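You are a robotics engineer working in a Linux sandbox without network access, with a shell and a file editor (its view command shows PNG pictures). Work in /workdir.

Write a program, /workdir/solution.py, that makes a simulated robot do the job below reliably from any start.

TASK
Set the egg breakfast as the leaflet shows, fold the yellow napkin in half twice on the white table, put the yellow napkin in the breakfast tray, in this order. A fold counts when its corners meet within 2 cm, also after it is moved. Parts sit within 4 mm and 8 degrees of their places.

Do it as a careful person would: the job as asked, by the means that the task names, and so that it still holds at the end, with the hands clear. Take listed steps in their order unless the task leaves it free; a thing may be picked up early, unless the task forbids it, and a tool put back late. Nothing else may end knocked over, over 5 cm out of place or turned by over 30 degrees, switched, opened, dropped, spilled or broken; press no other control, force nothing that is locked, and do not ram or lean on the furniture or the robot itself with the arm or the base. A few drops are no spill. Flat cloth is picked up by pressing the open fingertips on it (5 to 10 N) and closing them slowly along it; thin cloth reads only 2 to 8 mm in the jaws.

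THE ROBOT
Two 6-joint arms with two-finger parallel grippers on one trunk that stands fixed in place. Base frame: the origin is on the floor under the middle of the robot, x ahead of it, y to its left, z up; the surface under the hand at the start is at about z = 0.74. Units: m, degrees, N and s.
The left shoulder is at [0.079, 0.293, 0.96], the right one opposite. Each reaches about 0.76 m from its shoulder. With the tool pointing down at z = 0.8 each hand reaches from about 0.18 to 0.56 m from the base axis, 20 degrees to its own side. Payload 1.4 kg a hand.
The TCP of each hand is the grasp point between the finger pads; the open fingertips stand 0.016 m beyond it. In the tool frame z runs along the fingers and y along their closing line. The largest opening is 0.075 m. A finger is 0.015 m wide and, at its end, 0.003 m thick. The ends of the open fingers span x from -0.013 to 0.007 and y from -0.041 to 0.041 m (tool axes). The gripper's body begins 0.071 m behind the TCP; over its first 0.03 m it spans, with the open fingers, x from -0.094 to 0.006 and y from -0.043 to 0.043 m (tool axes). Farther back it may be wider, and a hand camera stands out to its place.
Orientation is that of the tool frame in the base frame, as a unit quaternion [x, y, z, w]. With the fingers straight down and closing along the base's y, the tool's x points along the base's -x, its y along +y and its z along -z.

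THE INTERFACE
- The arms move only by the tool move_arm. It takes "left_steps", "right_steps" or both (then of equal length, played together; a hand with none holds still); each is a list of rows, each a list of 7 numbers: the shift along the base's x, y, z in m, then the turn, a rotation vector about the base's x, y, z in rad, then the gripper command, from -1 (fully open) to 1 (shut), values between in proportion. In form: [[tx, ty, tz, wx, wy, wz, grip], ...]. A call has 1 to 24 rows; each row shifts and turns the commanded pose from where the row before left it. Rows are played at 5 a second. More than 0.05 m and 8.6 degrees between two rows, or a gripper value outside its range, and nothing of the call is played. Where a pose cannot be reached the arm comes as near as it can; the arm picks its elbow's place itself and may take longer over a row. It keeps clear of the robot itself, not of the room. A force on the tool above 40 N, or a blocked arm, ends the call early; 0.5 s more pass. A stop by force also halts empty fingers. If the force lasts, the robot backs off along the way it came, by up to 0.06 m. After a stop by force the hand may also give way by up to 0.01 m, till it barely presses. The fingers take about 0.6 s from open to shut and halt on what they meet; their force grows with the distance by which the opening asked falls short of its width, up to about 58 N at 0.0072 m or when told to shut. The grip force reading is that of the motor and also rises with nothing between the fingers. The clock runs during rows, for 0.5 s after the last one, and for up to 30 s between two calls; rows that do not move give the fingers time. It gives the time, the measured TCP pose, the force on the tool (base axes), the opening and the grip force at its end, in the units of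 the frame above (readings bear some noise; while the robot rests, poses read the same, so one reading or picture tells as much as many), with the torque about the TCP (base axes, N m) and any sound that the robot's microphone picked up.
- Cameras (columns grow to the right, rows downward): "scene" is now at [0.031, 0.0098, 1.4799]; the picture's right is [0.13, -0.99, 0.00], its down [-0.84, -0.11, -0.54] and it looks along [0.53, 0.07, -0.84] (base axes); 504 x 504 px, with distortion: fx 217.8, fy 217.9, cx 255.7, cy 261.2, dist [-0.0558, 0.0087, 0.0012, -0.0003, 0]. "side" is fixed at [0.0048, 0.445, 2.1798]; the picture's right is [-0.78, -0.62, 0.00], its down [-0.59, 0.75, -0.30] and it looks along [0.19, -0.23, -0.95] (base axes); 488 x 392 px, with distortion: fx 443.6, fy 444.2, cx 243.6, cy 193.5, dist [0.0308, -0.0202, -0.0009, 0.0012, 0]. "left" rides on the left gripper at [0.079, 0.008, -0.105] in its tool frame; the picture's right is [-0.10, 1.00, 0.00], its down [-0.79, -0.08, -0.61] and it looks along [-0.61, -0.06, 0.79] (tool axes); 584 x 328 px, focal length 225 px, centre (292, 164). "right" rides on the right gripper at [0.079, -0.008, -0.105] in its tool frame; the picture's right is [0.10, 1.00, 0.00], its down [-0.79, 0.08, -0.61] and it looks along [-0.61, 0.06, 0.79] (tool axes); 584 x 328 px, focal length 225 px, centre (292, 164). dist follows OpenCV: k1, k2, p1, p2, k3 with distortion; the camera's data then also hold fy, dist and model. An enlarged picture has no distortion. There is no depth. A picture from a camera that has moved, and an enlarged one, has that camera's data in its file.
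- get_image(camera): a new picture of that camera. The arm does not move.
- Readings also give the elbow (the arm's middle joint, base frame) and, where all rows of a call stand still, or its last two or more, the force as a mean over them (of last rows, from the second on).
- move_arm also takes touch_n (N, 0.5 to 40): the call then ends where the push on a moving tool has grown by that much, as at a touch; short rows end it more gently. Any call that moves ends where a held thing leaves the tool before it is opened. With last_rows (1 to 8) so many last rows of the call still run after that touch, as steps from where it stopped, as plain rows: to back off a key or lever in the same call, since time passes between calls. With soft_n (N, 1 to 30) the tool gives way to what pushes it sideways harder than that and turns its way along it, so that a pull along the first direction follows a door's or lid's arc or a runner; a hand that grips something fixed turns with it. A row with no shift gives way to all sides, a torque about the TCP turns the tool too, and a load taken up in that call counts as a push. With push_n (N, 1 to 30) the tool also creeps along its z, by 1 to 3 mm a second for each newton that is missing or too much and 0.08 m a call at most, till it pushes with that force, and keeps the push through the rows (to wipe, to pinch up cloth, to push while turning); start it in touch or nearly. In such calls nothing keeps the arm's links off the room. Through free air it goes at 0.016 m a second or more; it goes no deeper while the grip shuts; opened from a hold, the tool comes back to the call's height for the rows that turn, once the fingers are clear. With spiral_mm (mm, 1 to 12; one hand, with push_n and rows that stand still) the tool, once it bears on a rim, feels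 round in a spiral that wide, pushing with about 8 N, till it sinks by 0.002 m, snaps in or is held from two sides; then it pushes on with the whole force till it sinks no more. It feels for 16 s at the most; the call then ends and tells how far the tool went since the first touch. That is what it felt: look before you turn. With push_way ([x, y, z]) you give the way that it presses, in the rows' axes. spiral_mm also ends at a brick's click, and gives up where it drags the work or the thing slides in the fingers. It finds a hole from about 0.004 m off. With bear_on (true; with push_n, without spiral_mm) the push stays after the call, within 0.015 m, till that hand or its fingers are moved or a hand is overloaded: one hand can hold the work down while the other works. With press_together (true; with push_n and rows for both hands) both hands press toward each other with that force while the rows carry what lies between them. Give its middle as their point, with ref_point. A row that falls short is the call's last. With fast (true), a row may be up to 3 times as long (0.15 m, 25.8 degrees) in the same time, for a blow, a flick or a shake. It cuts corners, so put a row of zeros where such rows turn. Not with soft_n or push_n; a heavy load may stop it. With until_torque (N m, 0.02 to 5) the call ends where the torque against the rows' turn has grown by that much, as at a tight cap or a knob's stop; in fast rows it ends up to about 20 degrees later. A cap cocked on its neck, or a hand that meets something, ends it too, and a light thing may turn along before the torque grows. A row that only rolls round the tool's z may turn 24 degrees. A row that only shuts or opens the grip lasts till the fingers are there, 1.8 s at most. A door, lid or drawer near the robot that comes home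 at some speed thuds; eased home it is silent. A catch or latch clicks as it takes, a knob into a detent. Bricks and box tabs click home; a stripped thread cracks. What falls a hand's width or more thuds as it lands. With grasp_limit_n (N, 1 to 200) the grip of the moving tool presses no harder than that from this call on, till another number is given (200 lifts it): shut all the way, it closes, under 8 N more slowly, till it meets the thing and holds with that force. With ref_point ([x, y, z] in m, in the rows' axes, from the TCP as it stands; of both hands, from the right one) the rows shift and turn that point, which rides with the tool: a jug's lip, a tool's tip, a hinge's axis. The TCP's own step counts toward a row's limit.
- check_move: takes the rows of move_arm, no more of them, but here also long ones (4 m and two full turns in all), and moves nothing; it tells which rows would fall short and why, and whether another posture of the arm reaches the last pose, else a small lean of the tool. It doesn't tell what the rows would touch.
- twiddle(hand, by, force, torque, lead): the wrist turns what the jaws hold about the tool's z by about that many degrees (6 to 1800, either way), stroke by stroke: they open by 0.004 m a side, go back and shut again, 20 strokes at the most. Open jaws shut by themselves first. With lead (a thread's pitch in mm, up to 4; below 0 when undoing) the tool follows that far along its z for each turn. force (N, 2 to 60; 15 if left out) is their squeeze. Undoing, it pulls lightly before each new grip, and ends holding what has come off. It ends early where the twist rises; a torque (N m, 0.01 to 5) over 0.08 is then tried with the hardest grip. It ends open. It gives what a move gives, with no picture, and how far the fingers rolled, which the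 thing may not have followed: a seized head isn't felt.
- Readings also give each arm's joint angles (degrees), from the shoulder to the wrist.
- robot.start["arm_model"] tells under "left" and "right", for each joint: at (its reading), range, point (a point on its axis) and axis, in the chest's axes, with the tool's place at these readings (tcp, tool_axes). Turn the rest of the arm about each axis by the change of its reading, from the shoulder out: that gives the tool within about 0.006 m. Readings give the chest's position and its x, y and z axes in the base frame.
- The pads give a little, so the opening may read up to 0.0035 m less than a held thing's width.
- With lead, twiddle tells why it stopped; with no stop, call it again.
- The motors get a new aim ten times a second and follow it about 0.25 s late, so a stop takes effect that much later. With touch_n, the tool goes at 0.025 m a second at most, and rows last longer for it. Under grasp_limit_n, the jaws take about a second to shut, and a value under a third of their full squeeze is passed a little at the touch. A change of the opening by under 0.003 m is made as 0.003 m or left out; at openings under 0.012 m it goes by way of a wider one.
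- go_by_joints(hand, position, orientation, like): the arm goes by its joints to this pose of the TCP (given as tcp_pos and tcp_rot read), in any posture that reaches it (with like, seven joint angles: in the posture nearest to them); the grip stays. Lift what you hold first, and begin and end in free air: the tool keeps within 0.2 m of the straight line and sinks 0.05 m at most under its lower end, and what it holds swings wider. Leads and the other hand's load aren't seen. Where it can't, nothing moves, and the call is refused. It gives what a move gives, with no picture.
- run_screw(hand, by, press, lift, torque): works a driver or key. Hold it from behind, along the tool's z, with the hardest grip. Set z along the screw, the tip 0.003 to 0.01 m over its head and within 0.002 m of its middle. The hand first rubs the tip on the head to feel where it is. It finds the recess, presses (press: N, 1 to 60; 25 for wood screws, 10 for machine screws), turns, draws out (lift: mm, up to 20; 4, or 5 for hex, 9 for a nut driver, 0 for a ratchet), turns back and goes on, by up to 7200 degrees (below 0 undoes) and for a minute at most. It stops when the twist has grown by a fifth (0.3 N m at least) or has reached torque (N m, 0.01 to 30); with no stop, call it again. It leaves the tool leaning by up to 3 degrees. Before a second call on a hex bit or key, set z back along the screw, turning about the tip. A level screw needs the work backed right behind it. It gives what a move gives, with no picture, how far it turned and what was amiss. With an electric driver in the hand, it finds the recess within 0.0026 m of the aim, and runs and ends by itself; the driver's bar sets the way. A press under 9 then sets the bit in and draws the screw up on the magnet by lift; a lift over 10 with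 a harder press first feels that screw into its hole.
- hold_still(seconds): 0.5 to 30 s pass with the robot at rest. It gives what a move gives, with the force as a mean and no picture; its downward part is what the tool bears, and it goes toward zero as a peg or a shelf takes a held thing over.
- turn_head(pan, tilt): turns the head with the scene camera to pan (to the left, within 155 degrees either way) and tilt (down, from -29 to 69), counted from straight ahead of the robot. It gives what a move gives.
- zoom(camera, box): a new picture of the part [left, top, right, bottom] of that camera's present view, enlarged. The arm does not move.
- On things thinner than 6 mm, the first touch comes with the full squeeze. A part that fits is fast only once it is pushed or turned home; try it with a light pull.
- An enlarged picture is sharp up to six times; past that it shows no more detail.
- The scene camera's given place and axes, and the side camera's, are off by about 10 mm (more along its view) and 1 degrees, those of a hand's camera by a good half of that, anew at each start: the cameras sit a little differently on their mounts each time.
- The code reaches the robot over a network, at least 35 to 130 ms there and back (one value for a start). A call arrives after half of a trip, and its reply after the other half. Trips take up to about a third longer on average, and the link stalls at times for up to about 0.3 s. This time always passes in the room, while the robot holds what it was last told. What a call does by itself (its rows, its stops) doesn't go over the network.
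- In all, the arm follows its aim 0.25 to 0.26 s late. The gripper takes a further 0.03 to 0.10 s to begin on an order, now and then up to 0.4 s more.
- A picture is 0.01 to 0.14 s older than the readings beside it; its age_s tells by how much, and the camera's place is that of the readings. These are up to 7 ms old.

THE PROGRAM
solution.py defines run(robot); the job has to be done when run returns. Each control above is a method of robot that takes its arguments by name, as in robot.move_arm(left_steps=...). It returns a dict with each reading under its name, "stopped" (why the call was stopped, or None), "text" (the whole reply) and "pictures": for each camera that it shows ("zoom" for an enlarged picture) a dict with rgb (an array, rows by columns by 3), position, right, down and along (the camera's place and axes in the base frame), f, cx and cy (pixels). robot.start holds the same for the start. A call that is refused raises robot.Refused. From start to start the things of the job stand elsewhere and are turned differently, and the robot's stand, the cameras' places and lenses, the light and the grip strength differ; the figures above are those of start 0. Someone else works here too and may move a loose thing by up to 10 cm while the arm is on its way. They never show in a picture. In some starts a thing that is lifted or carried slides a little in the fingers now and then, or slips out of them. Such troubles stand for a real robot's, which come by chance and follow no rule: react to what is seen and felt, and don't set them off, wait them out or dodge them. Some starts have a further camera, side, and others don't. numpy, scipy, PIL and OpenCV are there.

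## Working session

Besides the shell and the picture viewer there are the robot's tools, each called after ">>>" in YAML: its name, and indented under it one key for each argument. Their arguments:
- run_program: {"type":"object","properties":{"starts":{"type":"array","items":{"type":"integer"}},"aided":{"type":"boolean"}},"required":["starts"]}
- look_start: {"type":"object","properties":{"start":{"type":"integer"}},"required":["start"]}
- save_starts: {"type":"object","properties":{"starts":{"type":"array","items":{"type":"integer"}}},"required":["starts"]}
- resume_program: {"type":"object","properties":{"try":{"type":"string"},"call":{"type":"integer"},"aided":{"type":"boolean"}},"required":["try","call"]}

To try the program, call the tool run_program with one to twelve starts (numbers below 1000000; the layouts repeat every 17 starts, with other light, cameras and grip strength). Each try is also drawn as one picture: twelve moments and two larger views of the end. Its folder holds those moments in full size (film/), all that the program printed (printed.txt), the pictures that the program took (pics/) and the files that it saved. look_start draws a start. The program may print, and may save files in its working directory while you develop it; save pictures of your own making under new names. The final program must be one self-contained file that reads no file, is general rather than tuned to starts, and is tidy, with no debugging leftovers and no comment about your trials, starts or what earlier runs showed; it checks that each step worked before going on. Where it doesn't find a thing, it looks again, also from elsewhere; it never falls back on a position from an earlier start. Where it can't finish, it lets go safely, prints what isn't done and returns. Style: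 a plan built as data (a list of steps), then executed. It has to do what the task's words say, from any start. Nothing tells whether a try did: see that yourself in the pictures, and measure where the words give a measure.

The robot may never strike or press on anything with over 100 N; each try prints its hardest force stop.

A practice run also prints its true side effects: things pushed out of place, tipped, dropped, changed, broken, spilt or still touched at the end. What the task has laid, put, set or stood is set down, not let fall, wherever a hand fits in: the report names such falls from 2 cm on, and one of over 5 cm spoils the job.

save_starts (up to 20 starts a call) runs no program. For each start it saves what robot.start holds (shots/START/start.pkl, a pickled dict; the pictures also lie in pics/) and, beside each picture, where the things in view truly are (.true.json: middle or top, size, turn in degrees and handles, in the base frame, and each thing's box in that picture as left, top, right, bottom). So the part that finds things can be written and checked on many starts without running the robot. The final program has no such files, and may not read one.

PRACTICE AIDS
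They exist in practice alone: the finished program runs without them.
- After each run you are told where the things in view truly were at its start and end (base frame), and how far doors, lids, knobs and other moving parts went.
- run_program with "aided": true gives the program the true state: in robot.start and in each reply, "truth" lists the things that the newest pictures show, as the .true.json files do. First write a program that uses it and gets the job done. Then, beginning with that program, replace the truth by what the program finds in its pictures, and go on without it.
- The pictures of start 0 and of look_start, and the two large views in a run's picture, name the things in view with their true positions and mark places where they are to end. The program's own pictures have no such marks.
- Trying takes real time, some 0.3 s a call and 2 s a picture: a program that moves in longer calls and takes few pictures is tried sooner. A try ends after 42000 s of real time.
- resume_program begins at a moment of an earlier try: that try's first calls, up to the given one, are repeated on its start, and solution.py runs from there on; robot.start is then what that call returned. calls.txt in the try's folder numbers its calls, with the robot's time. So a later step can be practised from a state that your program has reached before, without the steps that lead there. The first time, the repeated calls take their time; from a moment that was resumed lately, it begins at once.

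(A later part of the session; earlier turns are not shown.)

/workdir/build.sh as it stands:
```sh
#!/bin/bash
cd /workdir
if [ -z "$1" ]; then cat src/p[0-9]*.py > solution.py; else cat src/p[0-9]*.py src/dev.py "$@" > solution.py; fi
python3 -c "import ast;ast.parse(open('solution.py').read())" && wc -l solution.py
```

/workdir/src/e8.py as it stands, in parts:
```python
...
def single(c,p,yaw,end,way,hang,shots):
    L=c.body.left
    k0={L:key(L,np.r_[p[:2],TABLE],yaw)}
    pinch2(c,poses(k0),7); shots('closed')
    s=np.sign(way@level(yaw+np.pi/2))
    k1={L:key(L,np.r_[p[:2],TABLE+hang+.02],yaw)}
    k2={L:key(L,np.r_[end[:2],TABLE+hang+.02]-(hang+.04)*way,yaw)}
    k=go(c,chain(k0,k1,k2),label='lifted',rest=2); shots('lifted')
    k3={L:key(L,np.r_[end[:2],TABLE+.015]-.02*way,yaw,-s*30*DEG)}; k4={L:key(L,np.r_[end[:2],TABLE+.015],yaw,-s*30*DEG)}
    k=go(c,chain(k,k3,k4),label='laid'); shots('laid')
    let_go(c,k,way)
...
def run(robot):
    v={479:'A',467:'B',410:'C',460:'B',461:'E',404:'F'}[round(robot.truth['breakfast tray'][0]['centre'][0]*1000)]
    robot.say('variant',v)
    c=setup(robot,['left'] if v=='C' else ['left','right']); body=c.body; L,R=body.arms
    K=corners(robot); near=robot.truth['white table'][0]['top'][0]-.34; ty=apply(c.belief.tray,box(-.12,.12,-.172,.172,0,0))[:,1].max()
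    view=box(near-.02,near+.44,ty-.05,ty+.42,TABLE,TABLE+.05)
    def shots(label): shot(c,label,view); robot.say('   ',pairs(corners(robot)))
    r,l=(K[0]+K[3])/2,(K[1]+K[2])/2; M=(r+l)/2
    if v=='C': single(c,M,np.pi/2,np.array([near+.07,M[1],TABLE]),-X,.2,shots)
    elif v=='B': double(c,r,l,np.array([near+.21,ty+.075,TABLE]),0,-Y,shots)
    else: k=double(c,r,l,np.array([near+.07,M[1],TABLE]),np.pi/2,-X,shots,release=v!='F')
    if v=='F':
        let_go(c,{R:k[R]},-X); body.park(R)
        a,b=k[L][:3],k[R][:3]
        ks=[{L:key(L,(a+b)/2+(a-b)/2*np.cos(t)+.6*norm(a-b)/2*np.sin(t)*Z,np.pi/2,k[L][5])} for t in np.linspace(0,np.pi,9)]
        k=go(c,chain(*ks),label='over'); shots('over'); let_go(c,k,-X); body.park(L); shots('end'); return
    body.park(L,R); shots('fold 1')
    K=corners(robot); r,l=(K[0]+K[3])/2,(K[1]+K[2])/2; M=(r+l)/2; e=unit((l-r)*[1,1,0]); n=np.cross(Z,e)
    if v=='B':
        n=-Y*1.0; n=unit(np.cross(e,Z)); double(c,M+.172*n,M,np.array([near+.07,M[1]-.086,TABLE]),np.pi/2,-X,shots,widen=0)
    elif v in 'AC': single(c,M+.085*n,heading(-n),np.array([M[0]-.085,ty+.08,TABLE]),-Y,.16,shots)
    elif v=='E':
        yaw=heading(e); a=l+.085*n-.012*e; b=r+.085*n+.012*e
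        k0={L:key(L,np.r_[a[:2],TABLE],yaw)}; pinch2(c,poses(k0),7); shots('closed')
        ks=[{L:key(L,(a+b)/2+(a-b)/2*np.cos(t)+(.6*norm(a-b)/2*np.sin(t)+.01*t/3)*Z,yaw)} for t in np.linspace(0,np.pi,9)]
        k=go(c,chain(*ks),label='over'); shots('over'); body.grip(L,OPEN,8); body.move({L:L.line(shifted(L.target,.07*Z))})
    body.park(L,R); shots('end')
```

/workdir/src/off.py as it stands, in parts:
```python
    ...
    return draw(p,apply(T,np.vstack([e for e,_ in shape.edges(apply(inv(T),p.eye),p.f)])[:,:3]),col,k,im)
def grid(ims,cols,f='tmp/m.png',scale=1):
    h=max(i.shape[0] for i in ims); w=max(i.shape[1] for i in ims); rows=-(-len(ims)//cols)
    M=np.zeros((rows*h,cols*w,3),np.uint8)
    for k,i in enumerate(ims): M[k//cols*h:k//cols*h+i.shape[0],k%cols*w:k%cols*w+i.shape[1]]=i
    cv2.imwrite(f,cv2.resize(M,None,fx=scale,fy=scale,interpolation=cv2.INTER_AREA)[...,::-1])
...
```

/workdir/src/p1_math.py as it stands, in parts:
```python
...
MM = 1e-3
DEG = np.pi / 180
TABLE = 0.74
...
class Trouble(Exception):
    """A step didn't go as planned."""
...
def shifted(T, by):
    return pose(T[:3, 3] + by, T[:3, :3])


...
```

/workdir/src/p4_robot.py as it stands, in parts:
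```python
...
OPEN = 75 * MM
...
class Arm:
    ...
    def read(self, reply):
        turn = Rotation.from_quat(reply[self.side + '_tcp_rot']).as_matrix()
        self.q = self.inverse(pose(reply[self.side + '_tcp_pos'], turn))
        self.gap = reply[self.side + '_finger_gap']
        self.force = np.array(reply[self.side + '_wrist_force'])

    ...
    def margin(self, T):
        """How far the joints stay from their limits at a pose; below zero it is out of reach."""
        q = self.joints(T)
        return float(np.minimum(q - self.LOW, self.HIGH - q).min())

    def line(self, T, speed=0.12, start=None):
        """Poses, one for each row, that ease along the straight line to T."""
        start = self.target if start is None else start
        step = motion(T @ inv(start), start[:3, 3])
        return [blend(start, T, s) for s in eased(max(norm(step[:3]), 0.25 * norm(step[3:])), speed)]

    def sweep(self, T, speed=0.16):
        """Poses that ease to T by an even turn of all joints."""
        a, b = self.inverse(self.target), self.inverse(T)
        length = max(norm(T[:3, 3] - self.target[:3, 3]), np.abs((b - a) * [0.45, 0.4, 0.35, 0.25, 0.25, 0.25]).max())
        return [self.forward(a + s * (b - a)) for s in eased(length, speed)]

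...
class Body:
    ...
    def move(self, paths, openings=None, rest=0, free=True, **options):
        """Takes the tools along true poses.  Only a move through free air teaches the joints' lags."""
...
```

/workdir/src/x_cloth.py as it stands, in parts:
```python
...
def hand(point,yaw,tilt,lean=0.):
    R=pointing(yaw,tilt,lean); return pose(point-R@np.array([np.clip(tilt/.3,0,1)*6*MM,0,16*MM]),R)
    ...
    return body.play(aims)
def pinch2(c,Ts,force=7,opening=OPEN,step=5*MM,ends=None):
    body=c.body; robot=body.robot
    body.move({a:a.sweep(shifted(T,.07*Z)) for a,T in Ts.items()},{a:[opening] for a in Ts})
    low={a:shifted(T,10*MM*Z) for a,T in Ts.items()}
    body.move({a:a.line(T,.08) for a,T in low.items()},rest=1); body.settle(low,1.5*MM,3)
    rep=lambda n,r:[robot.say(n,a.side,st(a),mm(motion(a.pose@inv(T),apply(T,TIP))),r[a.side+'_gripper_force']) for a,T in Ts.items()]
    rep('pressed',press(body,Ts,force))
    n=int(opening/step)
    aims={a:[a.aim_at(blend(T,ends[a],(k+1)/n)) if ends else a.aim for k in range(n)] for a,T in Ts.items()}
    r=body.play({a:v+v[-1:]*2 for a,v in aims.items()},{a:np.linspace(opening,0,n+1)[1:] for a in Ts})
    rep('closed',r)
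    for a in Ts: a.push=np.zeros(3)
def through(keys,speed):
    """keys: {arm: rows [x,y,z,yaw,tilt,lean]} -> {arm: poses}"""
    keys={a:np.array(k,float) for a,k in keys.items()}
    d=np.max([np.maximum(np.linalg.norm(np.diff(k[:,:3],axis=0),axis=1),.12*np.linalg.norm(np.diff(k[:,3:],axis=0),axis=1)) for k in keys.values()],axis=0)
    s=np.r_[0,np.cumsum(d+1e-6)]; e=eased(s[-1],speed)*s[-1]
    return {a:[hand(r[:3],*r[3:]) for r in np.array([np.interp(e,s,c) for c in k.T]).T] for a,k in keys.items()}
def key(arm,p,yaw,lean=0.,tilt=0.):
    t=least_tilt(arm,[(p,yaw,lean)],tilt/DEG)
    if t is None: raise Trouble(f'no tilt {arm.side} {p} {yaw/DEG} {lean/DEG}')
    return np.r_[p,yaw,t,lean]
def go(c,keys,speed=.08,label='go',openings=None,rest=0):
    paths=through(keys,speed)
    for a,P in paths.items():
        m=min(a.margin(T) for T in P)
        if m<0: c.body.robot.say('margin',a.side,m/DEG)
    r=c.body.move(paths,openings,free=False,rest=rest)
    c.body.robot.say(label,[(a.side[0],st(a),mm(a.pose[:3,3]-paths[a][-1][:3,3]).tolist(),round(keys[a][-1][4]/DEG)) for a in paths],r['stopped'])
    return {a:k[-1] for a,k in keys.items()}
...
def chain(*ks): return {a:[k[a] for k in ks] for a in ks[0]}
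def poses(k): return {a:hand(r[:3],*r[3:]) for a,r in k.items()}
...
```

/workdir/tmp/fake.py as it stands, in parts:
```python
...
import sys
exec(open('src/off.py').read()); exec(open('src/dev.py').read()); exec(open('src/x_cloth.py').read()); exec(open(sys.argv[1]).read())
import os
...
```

```bash
cd /workdir && python3 - <<'E'
s=open('src/x_cloth.py').read()
a=s.index('def key('); b=s.index('def go(')
s=s[:a]+'''OFFS=sorted([(t*t+1.0*l*l,t,l) for t in np.arange(-40,66,3) for l in np.arange(-60,61,4)]+[(0,0,0)])
def key(arm,p,yaw,lean=0.,tilt=0.):
    flat=p[2]<TABLE+2*MM
    for _,t,l in OFFS:
        if flat and l: continue
        if tilt+t*DEG<66*DEG and arm.margin(hand(p,yaw,tilt+t*DEG,lean+l*DEG))>2.5*DEG and (not flat or arm.margin(hand(p+.02*Z,yaw,tilt+t*DEG,lean))>2.5*DEG):
            return np.r_[p,yaw,tilt+t*DEG,lean+l*DEG]
    raise Trouble(f'no tilt {arm.side} {p} {yaw/DEG} {lean/DEG}')
'''+s[b:]
s=s.replace("def pinch2(c,Ts,force=7,opening=OPEN,step=5*MM,ends=None):\n    body=c.body; robot=body.robot\n    body.move({a:a.sweep(shifted(T,.07*Z)) for a,T in Ts.items()},{a:[opening] for a in Ts})",
"def pinch2(c,ks,force=7,opening=OPEN,step=5*MM,ends=None):\n    body=c.body; robot=body.robot; Ts=poses(ks)\n    body.move({a:a.sweep(T) for a,T in poses({a:key(a,k[:3]+.07*Z,k[3],k[5],k[4]) for a,k in ks.items()}).items()},{a:[opening] for a in Ts})")
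s=s.replace("round(keys[a][-1][4]/DEG))","round(keys[a][-1][4]/DEG),round(keys[a][-1][5]/DEG))")
open('src/x_cloth.py','w').write(s)
s=open('src/e8.py').read().replace('pinch2(c,poses(k0),7)','pinch2(c,k0,7)')
open('src/e8.py','w').write(s)
E
N=3000 python3 tmp/fake.py src/e8.py 5 6 13 0 12 15 | grep -v "d01\|closed\|pressed" | sed 's/F\[0 0 0\] gap2.0//g' | cut -c1-200
```

```text
5 [0 t=0 r=0] variant A
[8 t=26 r=0] lifted [('l', 'z181.0 ', [0.0, -0.0, 0.0], 0, 0), ('r', 'z181.3 ', [0.0, -0.0, 0.0], 16, -16)] None
[9 t=30 r=0] laid [('l', 'z28.9 ', [-0.0, 0.0, 0.0], 0, -30), ('r', 'z28.9 ', [0.0, 0.1, 0.0], 5, -30)] None
[11 t=33 r=0] let go [('l', 'z108.9 ', [0.0, 0.0, 0.0], 0, -30), ('r', 'z108.9 ', [-0.1, 0.0, -0.0], 5, -30)] None
[18 t=57 r=0] lifted [('l', 'z196.0 ', [-0.1, 0.0, 0.0], 0, 0)] None
[19 t=62 r=0] laid [('l', 'z28.9 ', [-0.0, -0.0, -0.0], 0, 30)] None
[21 t=65 r=0] let go [('l', 'z109.9 ', [-0.0, 0.0, 0.0], 2, 22)] None

Traceback (most recent call last):
  File "<string>", line 23, in run
  File "<string>", line 45, in run
  File "<string>", line 15, in double
  File "<string>", line 93, in pair
  File "<string>", line 80, in key
Trouble: no tilt left [0.45 0.17 0.74] -175.9958270592906 0.0

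6 [0 t=0 r=0] variant B
[7 t=22 r=0] margin left -10.239214888208762
[7 t=22 r=0] margin right -4.317426788124935
[9 t=29 r=0] lifted [('l', 'z179.3 ', [0.0, -0.0, 0.0], 35, 30), ('r', 'z178.9 ', [-0.0, 0.0, 0.0], 0, 30)] None
[10 t=33 r=0] laid [('l', 'z30.9 ', [0.0, -0.0, 0.2], 41, 10), ('r', 'z28.9 ', [0.0, -0.0, 0.0], 0, 30)] None
[11 t=34 r=0] margin left -10.239214888208762
[12 t=37 r=0] let go [('l', 'z109.9 ', [-0.0, -0.0, 0.0], 49, 6), ('r', 'z108.8 ', [0.1, -0.1, -0.0], 0, 30)] None

13 [0 t=0 r=0] variant C
[6 t=22 r=0] lifted [('l', 'z235.8 ', [0.0, 0.0, -0.0], -7, -4)] None
[7 t=27 r=0] laid [('l', 'z30.4 ', [-0.1, 0.0, -0.1], -1, -14)] None
[8 t=28 r=0] margin left -1.0778686026780917
[9 t=31 r=0] let go [('l', 'z110.5 ', [-0.0, -0.1, 0.0], -1, -14)] None
[15 t=53 r=0] lifted [('l', 'z196.0 ', [-0.0, 0.0, 0.0], 0, 0)] None
[16 t=57 r=0] laid [('l', 'z28.9 ', [-0.0, -0.0, -0.0], 0, 30)] None
[18 t=60 r=0] let go [('l', 'z109.4 ', [0.1, 0.2, 0.0], 2, 26)] None

Traceback (most recent call last):
  File "<string>", line 23, in run
  File "<string>", line 45, in run
  File "<string>", line 15, in double
  File "<string>", line 93, in pair
  File "<string>", line 80, in key
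Trouble: no tilt left [0.45 0.29 0.74] 180.0 0.0

0 [0 t=0 r=0] variant B
[7 t=21 r=0] margin left -10.239214888208762
[9 t=29 r=0] lifted [('l', 'z179.7 ', [0.0, -0.0, 0.0], 26, 30), ('r', 'z176.5 ', [-0.0, 0.0, -0.0], 34, 46)] None
[10 t=33 r=0] laid [('l', 'z30.7 ', [0.0, -0.0, 0.0], 29, 22), ('r', 'z29.7 ', [0.0, -0.0, 0.0], 26, 30)] None
[11 t=34 r=0] margin left -10.239214888208762
[12 t=36 r=0] let go [('l', 'z110.8 ', [0.0, -0.0, 0.0], 34, 18), ('r', 'z109.7 ', [0.1, -0.0, 0.0], 26, 30)] None

Traceback (most recent call last):
  File "<string>", line 23, in run
  File "<string>", line 51, in run
  File "<string>", line 597, in move
Trouble: the left arm cannot reach there

12 [0 t=0 r=0] variant E
[8 t=26 r=0] lifted [('l', 'z181.0 ', [0.0, -0.0, -0.0], 0, 0), ('r', 'z181.3 ', [0.1, -0.1, 0.0], 16, -16)] None
[9 t=30 r=0] laid [('l', 'z28.9 ', [-0.0, 0.0, 0.0], 0, -30), ('r', 'z29.1 ', [-0.0, -0.0, -0.0], 8, -30)] None
[11 t=34 r=0] let go [('l', 'z108.9 ', [0.0, 0.0, 0.0], 0, -30), ('r', 'z109.0 ', [-0.1, 0.0, -0.0], 8, -30)] None
[19 t=58 r=0] over [('l', 'z21.5 ', [0.2, 0.2, -0.0], -16, 44)] None

15 [0 t=0 r=0] variant F
[7 t=25 r=0] lifted [('l', 'z181.0 ', [-0.0, 0.1, -0.0], 0, 0), ('r', 'z180.6 ', [0.2, -0.3, -0.0], 8, -16)] None
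[8 t=29 r=0] laid [('l', 'z28.9 ', [-0.0, -0.0, 0.0], -1, -30), ('r', 'z28.9 ', [-0.0, -0.0, 0.0], 0, -30)] None
[10 t=32 r=0] let go [('r', 'z108.8 ', [-0.1, 0.0, -0.0], 0, -30)] None
[12 t=39 r=1] margin left -62.86831505296589
[14 t=48 r=1] over [('l', 'z16.2 ', [-0.0, 0.0, -0.0], 17, -86)] None
[16 t=51 r=1] let go [('l', 'z96.2 ', [-0.0, 0.0, 0.0], 16, -86)] None
```

```bash
cd /workdir && python3 - <<'E'
s=open('src/x_cloth.py').read()
s=s.replace("tilt+t*DEG,lean+l*DEG))>2.5*DEG and","tilt+t*DEG,lean+l*DEG))>4*DEG and")
s=s.replace("    paths=through(keys,speed)\n","    paths=through(keys,speed)\n")
s=s.replace("return {a:[hand(r[:3],*r[3:]) for r in np.array([np.interp(e,s,c) for c in k.T]).T] for a,k in keys.items()}",
"fix=lambda a,r:r if a.margin(hand(r[:3],*r[3:]))>0 else key(a,r[:3],r[3],r[5],r[4])\n    return {a:[hand(r[:3],*fix(a,r)[3:]) for r in np.array([np.interp(e,s,c) for c in k.T]).T] for a,k in keys.items()}")
open('src/x_cloth.py','w').write(s)
s=open('src/e8.py').read()
s=s.replace("np.sin(t)*Z,np.pi/2,k[L][5])}","np.sin(t)*Z,np.pi/2-t/5,k[L][5])}")
s=s.replace("body.move({L:L.line(shifted(L.target,.07*Z))})","go(c,chain(k,{L:key(L,k[L][:3]+.07*Z,k[L][3],k[L][5],k[L][4])}))")
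s=s.replace("*Z,yaw)} for t in np.linspace(0,np.pi,9)]","*Z,yaw-t/7)} for t in np.linspace(0,np.pi,9)]")
s=s.replace("near+.21,ty+.075","near+.2,ty+.075")
open('src/e8.py','w').write(s)
E
N=3000 python3 tmp/fake.py src/e8.py 6 12 15 | grep -v "d01\|closed\|pressed" | sed 's/F\[0 0 0\] gap2.0//g' | cut -c1-200 | grep "margin\|over\|Trouble"; ./build.sh src/x_cloth.py src/e8.py
```

```text
Trouble: no tilt left [0.45 0.17 0.74] -175.9958270592906 0.0
[19 t=58 r=0] over [('l', 'z26.5 ', [0.0, -0.0, -0.0], 0, 0)] None
[14 t=46 r=0] over [('l', 'z28.9 ', [0.0, -0.0, -0.0], 0, -30)] None
953 solution.py
```

>>> run_program:
  starts: [5,6,13,0,12,15]
  aided: true

```text
start 5: the program ran to its end; ended at 150 s after 49 calls; force stops 0; side effects: none; picture: runs/010_start5/film.png
truly, at the start (base frame, m): breakfast tray middle [0.479, -0.115, 0.751], turned -90.0 degrees; egg cup middle [0.425, -0.315, 0.765], turned -91.0 degrees; brown boiled egg middle [0.51, -0.504, 0.768], turned 26.0 degrees; egg cup middle [0.423, -0.383, 0.765], turned -91.0 degrees; white boiled egg middle [0.5, -0.317, 0.776], turned -91.0 degrees; salt shaker middle [0.575, -0.319, 0.772], turned -91.0 degrees; pepper shaker middle [0.573, -0.387, 0.772], turned -91.0 degrees; wooden egg spoon middle [0.344, -0.348, 0.756], turned -91.0 degrees; yellow napkin middle [0.443, 0.202, 0.742], its own corners [[0.612, 0.016, 0.74], [0.632, 0.369, 0.74], [0.273, 0.386, 0.74], [0.252, 0.038, 0.74]], 100% lying open; white table top [0.596, -0.29, 0.74], turned 90.0 degrees; breakfast tray top [0.421, -0.115, 0.746], turned -90.0 degrees; egg cup tray middle [0.449, -0.35, 0.748], turned -91.0 degrees
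truly, at the end (base frame, m): breakfast tray middle [0.479, -0.115, 0.751], turned -90.0 degrees; egg cup middle [0.425, -0.315, 0.765], turned -91.0 degrees; brown boiled egg middle [0.51, -0.504, 0.768], turned 26.0 degrees; egg cup middle [0.423, -0.383, 0.765], turned -91.0 degrees; white boiled egg middle [0.5, -0.317, 0.776], turned -91.0 degrees; salt shaker middle [0.575, -0.319, 0.772], turned -91.0 degrees; pepper shaker middle [0.573, -0.387, 0.772], turned -91.0 degrees; wooden egg spoon middle [0.344, -0.348, 0.756], turned -91.0 degrees; yellow napkin middle [0.391, 0.122, 0.754], its own corners [[0.429, 0.203, 0.74], [0.37, 0.222, 0.74], [0.318, 0.215, 0.754], [0.302, 0.108, 0.751]], 19% lying open; white table top [0.596, -0.29, 0.74], turned 90.0 degrees; breakfast tray top [0.421, -0.115, 0.746], turned -90.0 degrees

start 6: the program ran to its end; ended at 86 s after 36 calls; force stops 0; side effects: none; picture: runs/010_start6/film.png
truly, at the start (base frame, m): breakfast tray middle [0.467, -0.162, 0.751], turned -89.0 degrees; egg cup middle [0.482, -0.537, 0.761], turned -26.0 degrees; brown boiled egg middle [0.508, -0.444, 0.776], turned -90.0 degrees; egg cup middle [0.407, -0.39, 0.765], turned 98.0 degrees; white boiled egg middle [0.407, -0.529, 0.768], turned 108.0 degrees; salt shaker middle [0.583, -0.376, 0.772], turned -90.0 degrees; pepper shaker middle [0.583, -0.444, 0.772], turned -90.0 degrees; wooden egg spoon middle [0.353, -0.41, 0.756], turned -90.0 degrees; yellow napkin middle [0.442, 0.173, 0.742], its own corners [[0.633, 0.011, 0.74], [0.608, 0.363, 0.74], [0.25, 0.334, 0.74], [0.274, -0.014, 0.74]], 100% lying open; white table top [0.596, -0.34, 0.74], turned 90.0 degrees; breakfast tray top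 [0.409, -0.162, 0.746], turned -89.0 degrees; egg cup tray middle [0.458, -0.41, 0.748], turned -90.0 degrees
truly, at the end (base frame, m): breakfast tray middle [0.467, -0.162, 0.751], turned -89.0 degrees; egg cup middle [0.482, -0.537, 0.761], turned -26.0 degrees; brown boiled egg middle [0.508, -0.444, 0.776], turned -90.0 degrees; egg cup middle [0.407, -0.39, 0.765], turned 98.0 degrees; white boiled egg middle [0.407, -0.529, 0.768], turned 108.0 degrees; salt shaker middle [0.583, -0.376, 0.772], turned -90.0 degrees; pepper shaker middle [0.583, -0.444, 0.772], turned -90.0 degrees; wooden egg spoon middle [0.353, -0.41, 0.756], turned -90.0 degrees; yellow napkin middle [0.446, 0.176, 0.742], its own corners [[0.618, 0.019, 0.74], [0.557, 0.372, 0.74], [0.289, 0.342, 0.74], [0.316, -0.016, 0.74]], 83% lying open; white table top [0.596, -0.34, 0.74], turned 90.0 degrees; breakfast tray top [0.409, -0.162, 0.746], turned -89.0 degrees
Traceback (most recent call last):
  File "solution.py", line 793, in run
    try: fn(rec)
         ~~^^^^^
  File "solution.py", line 946, in run
    n=-Y*1.0; n=unit(np.cross(e,Z)); double(c,M+.172*n,M,np.array([near+.07,M[1]-.086,TABLE]),np.pi/2,-X,shots,widen=0)
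                                     ~~~~~~^^^^^^^^^^^^^^^^^^^^^^^^^^^^^^^^^^^^^^^^^^^^^^^^^^^^^^^^^^^^^^^^^^^^^^^^^^^^
  File "solution.py", line 916, in double
    k0=pair(c,M,0,h,half)
  File "solution.py", line 892, in pair
    out[a]=key(a,np.r_[M[:2],TABLE+z]+s*half*level(h),h,lean,0 if like is None else like[a][4])
           ~~~^^^^^^^^^^^^^^^^^^^^^^^^^^^^^^^^^^^^^^^^^^^^^^^^^^^^^^^^^^^^^^^^^^^^^^^^^^^^^^^^^
  File "solution.py", line 879, in key
    raise Trouble(f'no tilt {arm.side} {p} {yaw/DEG} {lean/DEG}')
<run_path>.Trouble: no tilt left [0.46 0.18 0.74] -172.94442102302293 0.0

start 13: the program ran to its end; ended at 100 s after 43 calls; force stops 0; side effects: none; picture: runs/010_start13/film.png
truly, at the start (base frame, m): breakfast tray middle [0.41, -0.108, 0.751], turned 92.0 degrees; egg cup middle [0.356, -0.319, 0.765], turned -115.0 degrees; brown boiled egg middle [0.384, -0.514, 0.768], turned 157.0 degrees; egg cup middle [0.456, -0.465, 0.761], turned 6.0 degrees; white boiled egg middle [0.454, -0.322, 0.776], turned -92.0 degrees; salt shaker middle [0.529, -0.324, 0.772], turned -92.0 degrees; pepper shaker middle [0.527, -0.392, 0.772], turned -92.0 degrees; wooden egg spoon middle [0.298, -0.351, 0.756], turned -92.0 degrees; yellow napkin middle [0.421, 0.199, 0.742], its own corners [[0.6, 0.023, 0.74], [0.601, 0.376, 0.74], [0.24, 0.373, 0.74], [0.24, 0.024, 0.74]], 100% lying open; white table top [0.546, -0.29, 0.74], turned 90.0 degrees; breakfast tray top [0.467, -0.106, 0.746], turned 92.0 degrees; egg cup tray middle [0.403, -0.354, 0.748], turned -92.0 degrees; leaflet middle [0.738, -0.011, 0.873], turned -99.0 degrees
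truly, at the end (base frame, m): breakfast tray middle [0.41, -0.108, 0.751], turned 92.0 degrees; egg cup middle [0.356, -0.319, 0.765], turned -115.0 degrees; brown boiled egg middle [0.384, -0.514, 0.768], turned 157.0 degrees; egg cup middle [0.456, -0.465, 0.761], turned 6.0 degrees; white boiled egg middle [0.454, -0.322, 0.776], turned -92.0 degrees; salt shaker middle [0.529, -0.324, 0.772], turned -92.0 degrees; pepper shaker middle [0.527, -0.392, 0.772], turned -92.0 degrees; wooden egg spoon middle [0.298, -0.351, 0.756], turned -92.0 degrees; yellow napkin middle [0.364, 0.123, 0.754], its own corners [[0.453, 0.172, 0.75], [0.464, 0.117, 0.748], [0.432, 0.148, 0.746], [0.429, 0.13, 0.751]], 13% lying open; white table top [0.546, -0.29, 0.74], turned 90.0 degrees; breakfast tray top [0.467, -0.106, 0.746], turned 92.0 degrees; egg cup tray middle [0.403, -0.354, 0.748], turned -92.0 degrees

start 0: the program ran to its end; ended at 84 s after 35 calls; force stops 0; side effects: none; picture: runs/010_start0/film.png
truly, at the start (base frame, m): breakfast tray middle [0.46, -0.02, 0.751], turned -96.0 degrees; egg cup middle [0.412, -0.222, 0.765], turned -91.0 degrees; brown boiled egg middle [0.511, -0.377, 0.768], turned -163.0 degrees; egg cup middle [0.43, -0.41, 0.761], turned 118.0 degrees; white boiled egg middle [0.487, -0.223, 0.776], turned -91.0 degrees; salt shaker middle [0.562, -0.225, 0.772], turned -91.0 degrees; pepper shaker middle [0.561, -0.292, 0.772], turned -91.0 degrees; wooden egg spoon middle [0.331, -0.255, 0.756], turned -91.0 degrees; yellow napkin middle [0.44, 0.292, 0.742], its own corners [[0.619, 0.116, 0.74], [0.619, 0.469, 0.74], [0.259, 0.466, 0.74], [0.259, 0.116, 0.74]], 100% lying open; white table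 top [0.596, -0.19, 0.74], turned 90.0 degrees; breakfast tray top [0.403, -0.014, 0.746], turned -96.0 degrees; egg cup tray middle [0.436, -0.257, 0.748], turned -91.0 degrees
truly, at the end (base frame, m): breakfast tray middle [0.489, 0.004, 0.751], turned -107.0 degrees; egg cup middle [0.412, -0.222, 0.765], turned -91.0 degrees; brown boiled egg middle [0.511, -0.377, 0.768], turned -163.0 degrees; egg cup middle [0.43, -0.41, 0.761], turned 118.0 degrees; white boiled egg middle [0.487, -0.223, 0.776], turned -91.0 degrees; salt shaker middle [0.562, -0.225, 0.772], turned -91.0 degrees; pepper shaker middle [0.561, -0.292, 0.772], turned -91.0 degrees; wooden egg spoon middle [0.331, -0.255, 0.756], turned -91.0 degrees; yellow napkin middle [0.422, 0.209, 0.748], its own corners [[0.233, 0.189, 0.74], [0.55, 0.358, 0.74], [0.522, 0.345, 0.749], [0.246, 0.2, 0.74]], 39% lying open; white table top [0.596, -0.19, 0.74], turned 90.0 degrees; breakfast tray top [0.434, 0.021, 0.746], turned -107.0 degrees; egg cup tray middle [0.436, -0.257, 0.748], turned -91.0 degrees
Traceback (most recent call last):
  File "solution.py", line 793, in run
    try: fn(rec)
         ~~^^^^^
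  File "solution.py", line 946, in run
    n=-Y*1.0; n=unit(np.cross(e,Z)); double(c,M+.172*n,M,np.array([near+.07,M[1]-.086,TABLE]),np.pi/2,-X,shots,widen=0)
                                     ~~~~~~^^^^^^^^^^^^^^^^^^^^^^^^^^^^^^^^^^^^^^^^^^^^^^^^^^^^^^^^^^^^^^^^^^^^^^^^^^^^
  File "solution.py", line 916, in double
    k0=pair(c,M,0,h,half)
  File "solution.py", line 892, in pair
    out[a]=key(a,np.r_[M[:2],TABLE+z]+s*half*level(h),h,lean,0 if like is None else like[a][4])
           ~~~^^^^^^^^^^^^^^^^^^^^^^^^^^^^^^^^^^^^^^^^^^^^^^^^^^^^^^^^^^^^^^^^^^^^^^^^^^^^^^^^^
  File "solution.py", line 879, in key
    raise Trouble(f'no tilt {arm.side} {p} {yaw/DEG} {lean/DEG}')
<run_path>.Trouble: no tilt right [0.46 0.13 0.74] 117.90171015540707 0.0

start 12: the program ran to its end; ended at 128 s after 49 calls; force stops 0; side effects: none; picture: runs/010_start12/film.png
truly, at the start (base frame, m): breakfast tray middle [0.461, -0.113, 0.751], turned -94.0 degrees; egg cup middle [0.422, -0.314, 0.765], turned 1.0 degrees; brown boiled egg middle [0.509, -0.395, 0.776], turned -91.0 degrees; egg cup middle [0.437, -0.496, 0.761], turned 83.0 degrees; white boiled egg middle [0.441, -0.387, 0.772], turned 91.0 degrees; salt shaker middle [0.585, -0.328, 0.772], turned -91.0 degrees; pepper shaker middle [0.584, -0.396, 0.772], turned -91.0 degrees; wooden egg spoon middle [0.355, -0.359, 0.756], turned -91.0 degrees; yellow napkin middle [0.441, 0.207, 0.742], its own corners [[0.632, 0.044, 0.74], [0.607, 0.397, 0.74], [0.249, 0.368, 0.74], [0.273, 0.019, 0.74]], 100% lying open; white table top [0.596, -0.29, 0.74], turned 90.0 degrees; breakfast tray top [0.404, -0.11, 0.746], turned -94.0 degrees; egg cup tray middle [0.46, -0.36, 0.748], turned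 -91.0 degrees
truly, at the end (base frame, m): breakfast tray middle [0.461, -0.113, 0.751], turned -94.0 degrees; egg cup middle [0.422, -0.314, 0.765], turned 1.0 degrees; brown boiled egg middle [0.509, -0.395, 0.776], turned -91.0 degrees; egg cup middle [0.437, -0.496, 0.761], turned 83.0 degrees; white boiled egg middle [0.441, -0.387, 0.772], turned 91.0 degrees; salt shaker middle [0.585, -0.328, 0.772], turned -91.0 degrees; pepper shaker middle [0.584, -0.396, 0.772], turned -91.0 degrees; wooden egg spoon middle [0.355, -0.359, 0.756], turned -91.0 degrees; yellow napkin middle [0.377, 0.059, 0.762], its own corners [[0.45, -0.043, 0.754], [0.339, 0.201, 0.74], [0.306, 0.021, 0.763], [0.394, 0.007, 0.765]], 27% lying open; white table top [0.596, -0.29, 0.74], turned 90.0 degrees; breakfast tray top [0.404, -0.11, 0.746], turned -94.0 degrees

start 15: the program ran to its end; ended at 91 s after 41 calls; force stops 0; side effects: none; picture: runs/010_start15/film.png
truly, at the start (base frame, m): breakfast tray middle [0.404, -0.137, 0.751], turned -93.0 degrees; egg cup middle [0.366, -0.323, 0.765], turned -89.0 degrees; brown boiled egg middle [0.453, -0.458, 0.768], turned -81.0 degrees; egg cup middle [0.364, -0.451, 0.761], turned -74.0 degrees; white boiled egg middle [0.441, -0.322, 0.776], turned -89.0 degrees; salt shaker middle [0.516, -0.32, 0.772], turned -89.0 degrees; pepper shaker middle [0.517, -0.388, 0.772], turned -89.0 degrees; wooden egg spoon middle [0.286, -0.358, 0.756], turned -89.0 degrees; yellow napkin middle [0.408, 0.222, 0.742], its own corners [[0.581, 0.04, 0.74], [0.593, 0.393, 0.74], [0.234, 0.402, 0.74], [0.221, 0.053, 0.74]], 100% lying open; white table top [0.546, -0.29, 0.74], turned 90.0 degrees;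 breakfast tray top [0.347, -0.134, 0.746], turned -93.0 degrees; egg cup tray middle [0.391, -0.356, 0.748], turned -89.0 degrees
truly, at the end (base frame, m): breakfast tray middle [0.427, -0.22, 0.751], turned -95.0 degrees; egg cup middle [0.371, -0.368, 0.765], turned -94.0 degrees; brown boiled egg middle [0.447, -0.521, 0.762], turned 58.0 degrees; egg cup middle [0.361, -0.493, 0.761], turned -77.0 degrees; white boiled egg middle [0.446, -0.377, 0.776], turned -93.0 degrees; salt shaker middle [0.52, -0.377, 0.772], turned -94.0 degrees; pepper shaker middle [0.516, -0.444, 0.772], turned -93.0 degrees; wooden egg spoon middle [0.288, -0.396, 0.756], turned -94.0 degrees; yellow napkin middle [0.41, 0.197, 0.742], its own corners [[0.564, 0.023, 0.74], [0.554, 0.382, 0.74], [0.249, 0.366, 0.74], [0.284, 0.013, 0.74]], 84% lying open; white table top [0.546, -0.29, 0.74], turned 90.0 degrees; breakfast tray top [0.37, -0.215, 0.746], turned -95.0 degrees; egg cup tray middle [0.393, -0.407, 0.748], turned -95.0 degrees
```

```bash
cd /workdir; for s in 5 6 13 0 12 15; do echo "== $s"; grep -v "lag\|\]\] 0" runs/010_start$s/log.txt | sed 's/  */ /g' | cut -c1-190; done
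```

```text
== 5
[0 t=0 r=0] variant A
[24 t=54 r=126] pressed left z19.4 F[ 0.9 0.2 10.9] gap75.1 [-2.5 -0.8 3.4 -8.1 9.7 1.5] 0.0
[24 t=54 r=126] pressed right z32.6 F[ 0.6 3.9 21. ] gap74.7 [-2.3 -1.4 16.5 -2.8 2.6 -0.3] 0.0
[25 t=84 r=374] closed left z19.5 F[-0.1 -0.8 10.6] gap1.9 [ 1.4 -3.1 3.5 -22.8 -1. 9.9] 52.3
[25 t=84 r=374] closed right z32.6 F[-2.7 -1.2 20.2] gap0.0 [ 7.2 1.3 16.6 19.5 -22.9 -2.5] 40.6
[26 t=84 r=377] d01 360 d23 360 d03 277 d12 271
[27 t=89 r=436] lifted [('l', 'z180.5 F[-7.2 -1.6 -2.1] gap1.9', [-1.1, -0.1, -0.5], -1, -4), ('r', 'z168.2 F[2.7 2. 1.8] gap0.0', [10.1, 3.5, -13.0], 16, -16)] None
[28 t=89 r=440] d01 280 d23 348 d03 271 d12 91
[29 t=93 r=488] laid [('l', 'z31.1 F[ 3.3 0.2 -1.6] gap1.9', [4.1, 1.6, 2.2], 0, -30), ('r', 'z26.7 F[ 3.4 3.2 -1.2] gap0.0', [15.0, 6.5, -2.2], 5, -30)] None
[30 t=93 r=491] d01 280 d23 329 d03 271 d12 55
[32 t=98 r=517] let go [('l', 'z113.0 F[ 2.7 0.9 -3.5] gap15.5', [2.6, 3.0, 4.2], 0, -30), ('r', 'z96.4 F[ 1. -0.7 -2.2] gap15.9', [4.5, -0.9, -12.6], 5, -30)] None
[35 t=105 r=531] d01 283 d23 334 d03 271 d12 47
[39 t=115 r=572] pressed left z20.5 F[-2.5 -0.2 13. ] gap74.4 [ 0.7 1.4 4.5 4.6 -8.5 2.2] 0.1
[40 t=132 r=757] closed left z20.4 F[-2.3 -0.1 12.5] gap1.9 [ 1.1 3.2 4.4 10.8 -4.5 -5.8] 52.2
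[41 t=132 r=761] d01 331 d23 259 d03 268 d12 21
[42 t=136 r=814] lifted [('l', 'z197.0 F[-0.6 -0.5 -2. ] gap1.9', [-0.5, 4.0, 1.0], 0, 0)] None
[43 t=136 r=816] d01 67 d23 38 d03 100 d12 51
[44 t=140 r=889] laid [('l', 'z30.0 F[-0.9 2.7 1.1] gap1.9', [1.3, -0.0, 1.1], 0, 30)] None
[45 t=140 r=893] d01 57 d23 102 d03 157 d12 52
[47 t=144 r=935] let go [('l', 'z111.0 F[ 6.2 -6.1 -0.1] gap15.9', [0.6, 0.7, 1.0], 8, 22)] None
[49 t=150 r=947] d01 61 d23 108 d03 158 d12 52
== 6
[0 t=0 r=0] variant B
[24 t=54 r=125] pressed left z14.5 F[ 1.5 -0.1 8.5] gap74.8 [-1.1 1.1 -1.5 3.7 2.5 3.3] 0.0
[24 t=54 r=125] pressed right z24.8 F[ 3.7 2. 11.9] gap74.8 [ 3.2 4.3 8.8 18. -15.4 0.3] 0.0
[25 t=70 r=244] closed left z14.3 F[ 0.1 -0.7 8.8] gap0.0 [-3.6 0.1 -1.7 -2.3 10.7 3.4] 37.0
[25 t=70 r=244] closed right z23.8 F[ 4.4 4.8 11.3] gap0.0 [ 1.2 2.3 7.8 6.7 -15.4 -2.6] 41.6
[26 t=70 r=247] d01 359 d23 360 d03 302 d12 259
[28 t=77 r=270] lifted [('l', 'z185.3 F[ 0.1 0.6 -0.4] gap0.0', [-10.6, 25.3, 5.2], 32, 26), ('r', 'z168.4 F[-1. -4.5 -1.6] gap0.0', [9.4, -36.1, -10.5], 0, 30)] None
[29 t=77 r=272] d01 358 d23 359 d03 304 d12 269
[30 t=78 r=275] laid [('l', 'z185.4 F[ 3.6 -0.8 1.3] gap0.0', [-9.2, 200.0, 154.2], 38, 6), ('r', 'z166.5 F[7. 9.9 0.3] gap0.0', [6.0, 147.4, 137.6], 0, 30)] None
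[31 t=78 r=277] d01 358 d23 359 d03 304 d12 269
[33 t=82 r=285] let go [('l', 'z245.9 F[-6.8 3.8 -2.3] gap16.0', [-8.1, 204.5, 135.4], 46, 2), ('r', 'z225.2 F[-3. -2.6 -3.1] gap16.0', [10.1, 153.2, 116.3], 0, 30)] None
[36 t=86 r=295] d01 358 d23 359 d03 304 d12 269
== 13
[0 t=0 r=0] variant C
[16 t=34 r=75] pressed left z20.6 F[ 1.1 -0.3 11.7] gap75.0 [ 0.5 0.4 4.6 -5.7 -2.5 3.4] 0.0
[17 t=40 r=122] closed left z20.5 F[-3.5 -0.3 11.2] gap1.7 [ 1. -1.8 4.5 -12.8 -4. 4.8] 57.7
[18 t=40 r=124] d01 310 d23 294 d03 333 d12 334
[19 t=46 r=167] lifted [('l', 'z236.4 F[-8.7 -0.2 -4. ] gap1.7', [0.2, 0.8, 0.5], -1, -8)] None
[20 t=46 r=169] d01 120 d23 101 d03 38 d12 50
[21 t=51 r=222] laid [('l', 'z32.1 F[ 2.9 0.4 -1.6] gap1.7', [0.5, -1.6, 1.5], -1, -14)] None
[22 t=51 r=224] d01 151 d23 114 d03 33 d12 24
[24 t=55 r=247] let go [('l', 'z112.1 F[ 1.8 -3.3 -1.8] gap15.7', [1.8, -0.7, 1.6], -5, -14)] None
[26 t=60 r=256] d01 152 d23 113 d03 33 d12 26
[32 t=72 r=333] pressed left z22.0 F[-0.6 0.1 14.2] gap75.0 [-0. 1.8 6. 9.3 -5.4 2.8] 0.1
[33 t=81 r=515] closed left z21.9 F[-0.2 0. 14.5] gap3.4 [-0.4 1.9 5.9 11.1 -1.4 2.8] 8.1
[34 t=81 r=518] d01 67 d23 62 d03 21 d12 28
[35 t=86 r=575] lifted [('l', 'z197.1 F[ 3.7 -0.4 0.7] gap3.1', [0.5, 1.7, 1.1], 0, 0)] None
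[36 t=86 r=576] d01 31 d23 9 d03 17 d12 26
[37 t=90 r=632] laid [('l', 'z28.7 F[-7. 8.6 2.2] gap3.1', [0.6, 1.1, -0.1], 0, 30)] None
[38 t=90 r=635] d01 51 d23 17 d03 49 d12 36
[40 t=94 r=666] let go [('l', 'z108.2 F[ 5.1 -5.4 0.3] gap16.0', [0.6, 0.4, -1.4], 8, 26)] None
[43 t=100 r=679] d01 56 d23 18 d03 48 d12 44
== 0
[0 t=0 r=0] variant B
[23 t=54 r=129] pressed left z20.0 F[-3.1 -1.6 12. ] gap74.7 [-2.2 0.3 4. -2. 5.6 3.3] 0.1
[23 t=54 r=129] pressed right z21.6 F[ 2.7 5.3 11.7] gap75.0 [ 0.1 0.8 4.6 4.7 -5.3 4.9] 0.0
[24 t=63 r=209] closed left z19.8 F[-3.5 -1.4 11.3] gap1.8 [ 0.3 -0.4 3.8 -3.4 1.3 4.7] 57.8
[24 t=63 r=209] closed right z21.6 F[-5.2 -4.4 9.9] gap2.4 [ 1.1 2.1 4.7 17.8 -4.3 5.1] 7.2
[25 t=63 r=213] d01 360 d23 350 d03 283 d12 262
[27 t=70 r=297] lifted [('l', 'z176.5 F[-9.8 -1. -2.9] gap1.8', [-40.6, 58.3, -2.0], 23, 38), ('r', 'z178.4 F[-3.2 -9.8 -2.4] gap1.8', [12.4, -103.9, 1.7], 31, 46)] None
[28 t=70 r=301] d01 358 d23 311 d03 26 d12 26
[29 t=74 r=363] laid [('l', 'z31.8 F[-3.1 0.1 1.5] gap1.8', [-40.9, 62.7, 1.1], 26, 22), ('r', 'z39.1 F[ 3.6 4.4 -1.4] gap1.8', [14.0, -97.7, 9.4], 26, 30)] None
[30 t=74 r=367] d01 359 d23 311 d03 17 d12 30
[32 t=78 r=405] let go [('l', 'z108.7 F[ 7.1 -2.2 0.6] gap15.6', [-36.2, 60.2, -1.7], 34, 22), ('r', 'z118.9 F[ 0.8 1.1 -3. ] gap15.9', [12.4, -98.6, 9.1], 26, 30)] None
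[35 t=83 r=419] d01 359 d23 311 d03 17 d12 30
== 12
[0 t=0 r=0] variant E
[24 t=54 r=118] pressed left z19.8 F[-1.5 -1. 11.3] gap74.7 [ 0.4 1.8 3.8 6.1 -2.1 5.2] 0.2
[24 t=54 r=118] pressed right z22.3 F[ 3.2 3.5 11.2] gap74.7 [-2.8 -0.2 6.1 -0.2 3.1 -5.2] 0.1
[25 t=79 r=341] closed left z19.4 F[ 0.9 0.3 12.7] gap1.9 [-0.8 0.7 3.4 1.7 2. 2.2] 53.3
[25 t=79 r=341] closed right z22.0 F[-3.5 -1.5 10.1] gap1.9 [ 2.1 0.5 5.8 4.7 -9.1 -8.9] 52.8
[26 t=79 r=345] d01 361 d23 358 d03 284 d12 283
[27 t=81 r=370] lifted [('l', 'z56.7 F[0.4 0.1 0.3] gap0.0', [-79.1, 0.1, -124.2], -1, -4), ('r', 'z46.9 F[ 0. -0.4 0.3] gap1.9', [-60.3, 0.1, -134.8], 22, -12)] stopped in row 5 (left hand)
[28 t=81 r=373] d01 360 d23 353 d03 282 d12 289
[29 t=86 r=423] laid [('l', 'z33.0 F[ 3.2 0.3 -2.3] gap0.0', [-0.8, 2.9, 4.2], 0, -30), ('r', 'z32.6 F[ 4. 5.7 -3.7] gap1.9', [-0.1, 1.1, 3.6], 8, -30)] None
[30 t=86 r=427] d01 318 d23 293 d03 70 d12 292
[32 t=90 r=452] let go [('l', 'z112.9 F[ 0.7 -2.4 -2.7] gap15.9', [-0.4, 3.0, 4.0], 0, -30), ('r', 'z114.8 F[ 1.1 -1.4 -1.9] gap15.5', [1.2, 3.0, 5.7], 8, -30)] None
[35 t=97 r=471] d01 321 d23 294 d03 71 d12 292
[41 t=109 r=519] pressed left z19.1 F[-2. 0.6 12.9] gap75.1 [-2.6 0.5 3.1 3.3 6.1 4.4] 0.0
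[42 t=113 r=564] closed left z19.2 F[-1.7 -0.2 11.7] gap1.9 [-2.3 -0.8 3.2 -5.2 6.5 7. ] 53.0
[43 t=113 r=566] d01 352 d23 280 d03 73 d12 230
[44 t=118 r=629] over [('l', 'z61.6 F[-1.7 3.2 1.6] gap1.9', [-1.0, -2.0, 0.1], 0, 0)] None
[45 t=118 r=632] d01 269 d23 71 d03 77 d12 173
[47 t=123 r=663] go [('l', 'z128.8 F[-0.1 0.9 -2.5] gap75.1', [-1.7, -1.8, -2.6], 0, 0)] None
[49 t=128 r=675] d01 268 d23 89 d03 75 d12 183
== 15
[0 t=0 r=0] variant F
[23 t=51 r=123] pressed left z23.0 F[ 2.2 -1.2 12.6] gap75.0 [ 1.4 0.3 7. -1.2 -7.1 -2.5] 0.0
[23 t=51 r=123] pressed right z25.7 F[-4.9 -1.8 13.2] gap75.0 [-0.8 1.2 9.7 5.6 -0.9 1.1] 0.0
[24 t=58 r=174] closed left z21.9 F[ 0.9 0.6 13.4] gap0.0 [ -2.5 -0.6 5.9 -10.2 5.8 -6.6] 42.3
[24 t=58 r=174] closed right z25.8 F[-1. -0.4 13.3] gap0.0 [-0.4 0.1 9.8 5.6 -0.9 -1.7] 42.4
[25 t=58 r=176] d01 359 d23 359 d03 281 d12 289
[26 t=63 r=191] lifted [('l', 'z181.0 F[-6.3 -1.7 -1.9] gap0.0', [0.9, 1.3, 0.0], 0, 0), ('r', 'z165.5 F[-0.3 1.2 -0.3] gap0.0', [-0.5, -4.7, -15.6], 11, -12)] None
[27 t=63 r=192] d01 358 d23 359 d03 287 d12 294
[28 t=67 r=203] laid [('l', 'z29.6 F[ 0.9 -2.1 0.9] gap0.0', [1.0, 2.3, 0.8], -4, -30), ('r', 'z27.1 F[1.3 4. 0.6] gap0.0', [7.7, -1.6, -1.7], 0, -30)] None
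[29 t=67 r=205] d01 359 d23 358 d03 286 d12 298
[31 t=69 r=218] let go [('r', 'z31.2 F[1.4 2.9 2.2] gap15.8', [56.0, -1.4, -77.6], 0, -30)] None
[35 t=83 r=251] over [('l', 'z47.6 F[-1.1 2.3 3.4] gap0.0', [1.4, 3.8, 18.7], 0, -30)] None
[36 t=83 r=252] d01 359 d23 354 d03 280 d12 305
[38 t=85 r=256] let go [('l', 'z47.0 F[ 0.2 2.4 -2. ] gap16.1', [45.7, 2.6, -61.8], 0, -30)] None
[41 t=91 r=270] d01 359 d23 354 d03 280 d12 305
```

```bash
cd /workdir && cat > tmp/z.py <<'E'
import sys,glob,cv2,numpy as np
# z.py run scale cols starts... : all scene zooms after the first
run,scale,cols=sys.argv[1],float(sys.argv[2]),int(sys.argv[3]); ims=[]
for s in sys.argv[4:]:
    s,_,sel=s.partition(':')
    F=sorted(glob.glob(f'runs/{run}_start{s}/pics/*zoom.png'))[1:]
    if sel: F=eval(f'F[{sel}]') if ':' in sel else [F[int(k)] for k in sel.split(',')]
    for f in F:
        im=cv2.resize(cv2.imread(f),None,fx=scale,fy=scale,interpolation=cv2.INTER_AREA); cv2.putText(im,s+'/'+f.split('/')[-1][:3],(2,12),0,.45,(0,0,255),1); ims.append(im)
h=max(i.shape[0] for i in ims); w=max(i.shape[1] for i in ims); M=np.zeros((-(-len(ims)//cols)*h,cols*w,3),np.uint8)
for k,i in enumerate(ims): M[k//cols*h:k//cols*h+i.shape[0],k%cols*w:k%cols*w+i.shape[1]]=i
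cv2.imwrite('tmp/m.png',M)
E
python3 tmp/z.py 010 0.65 4 5 0 13::4
```

```text
(no output)
```

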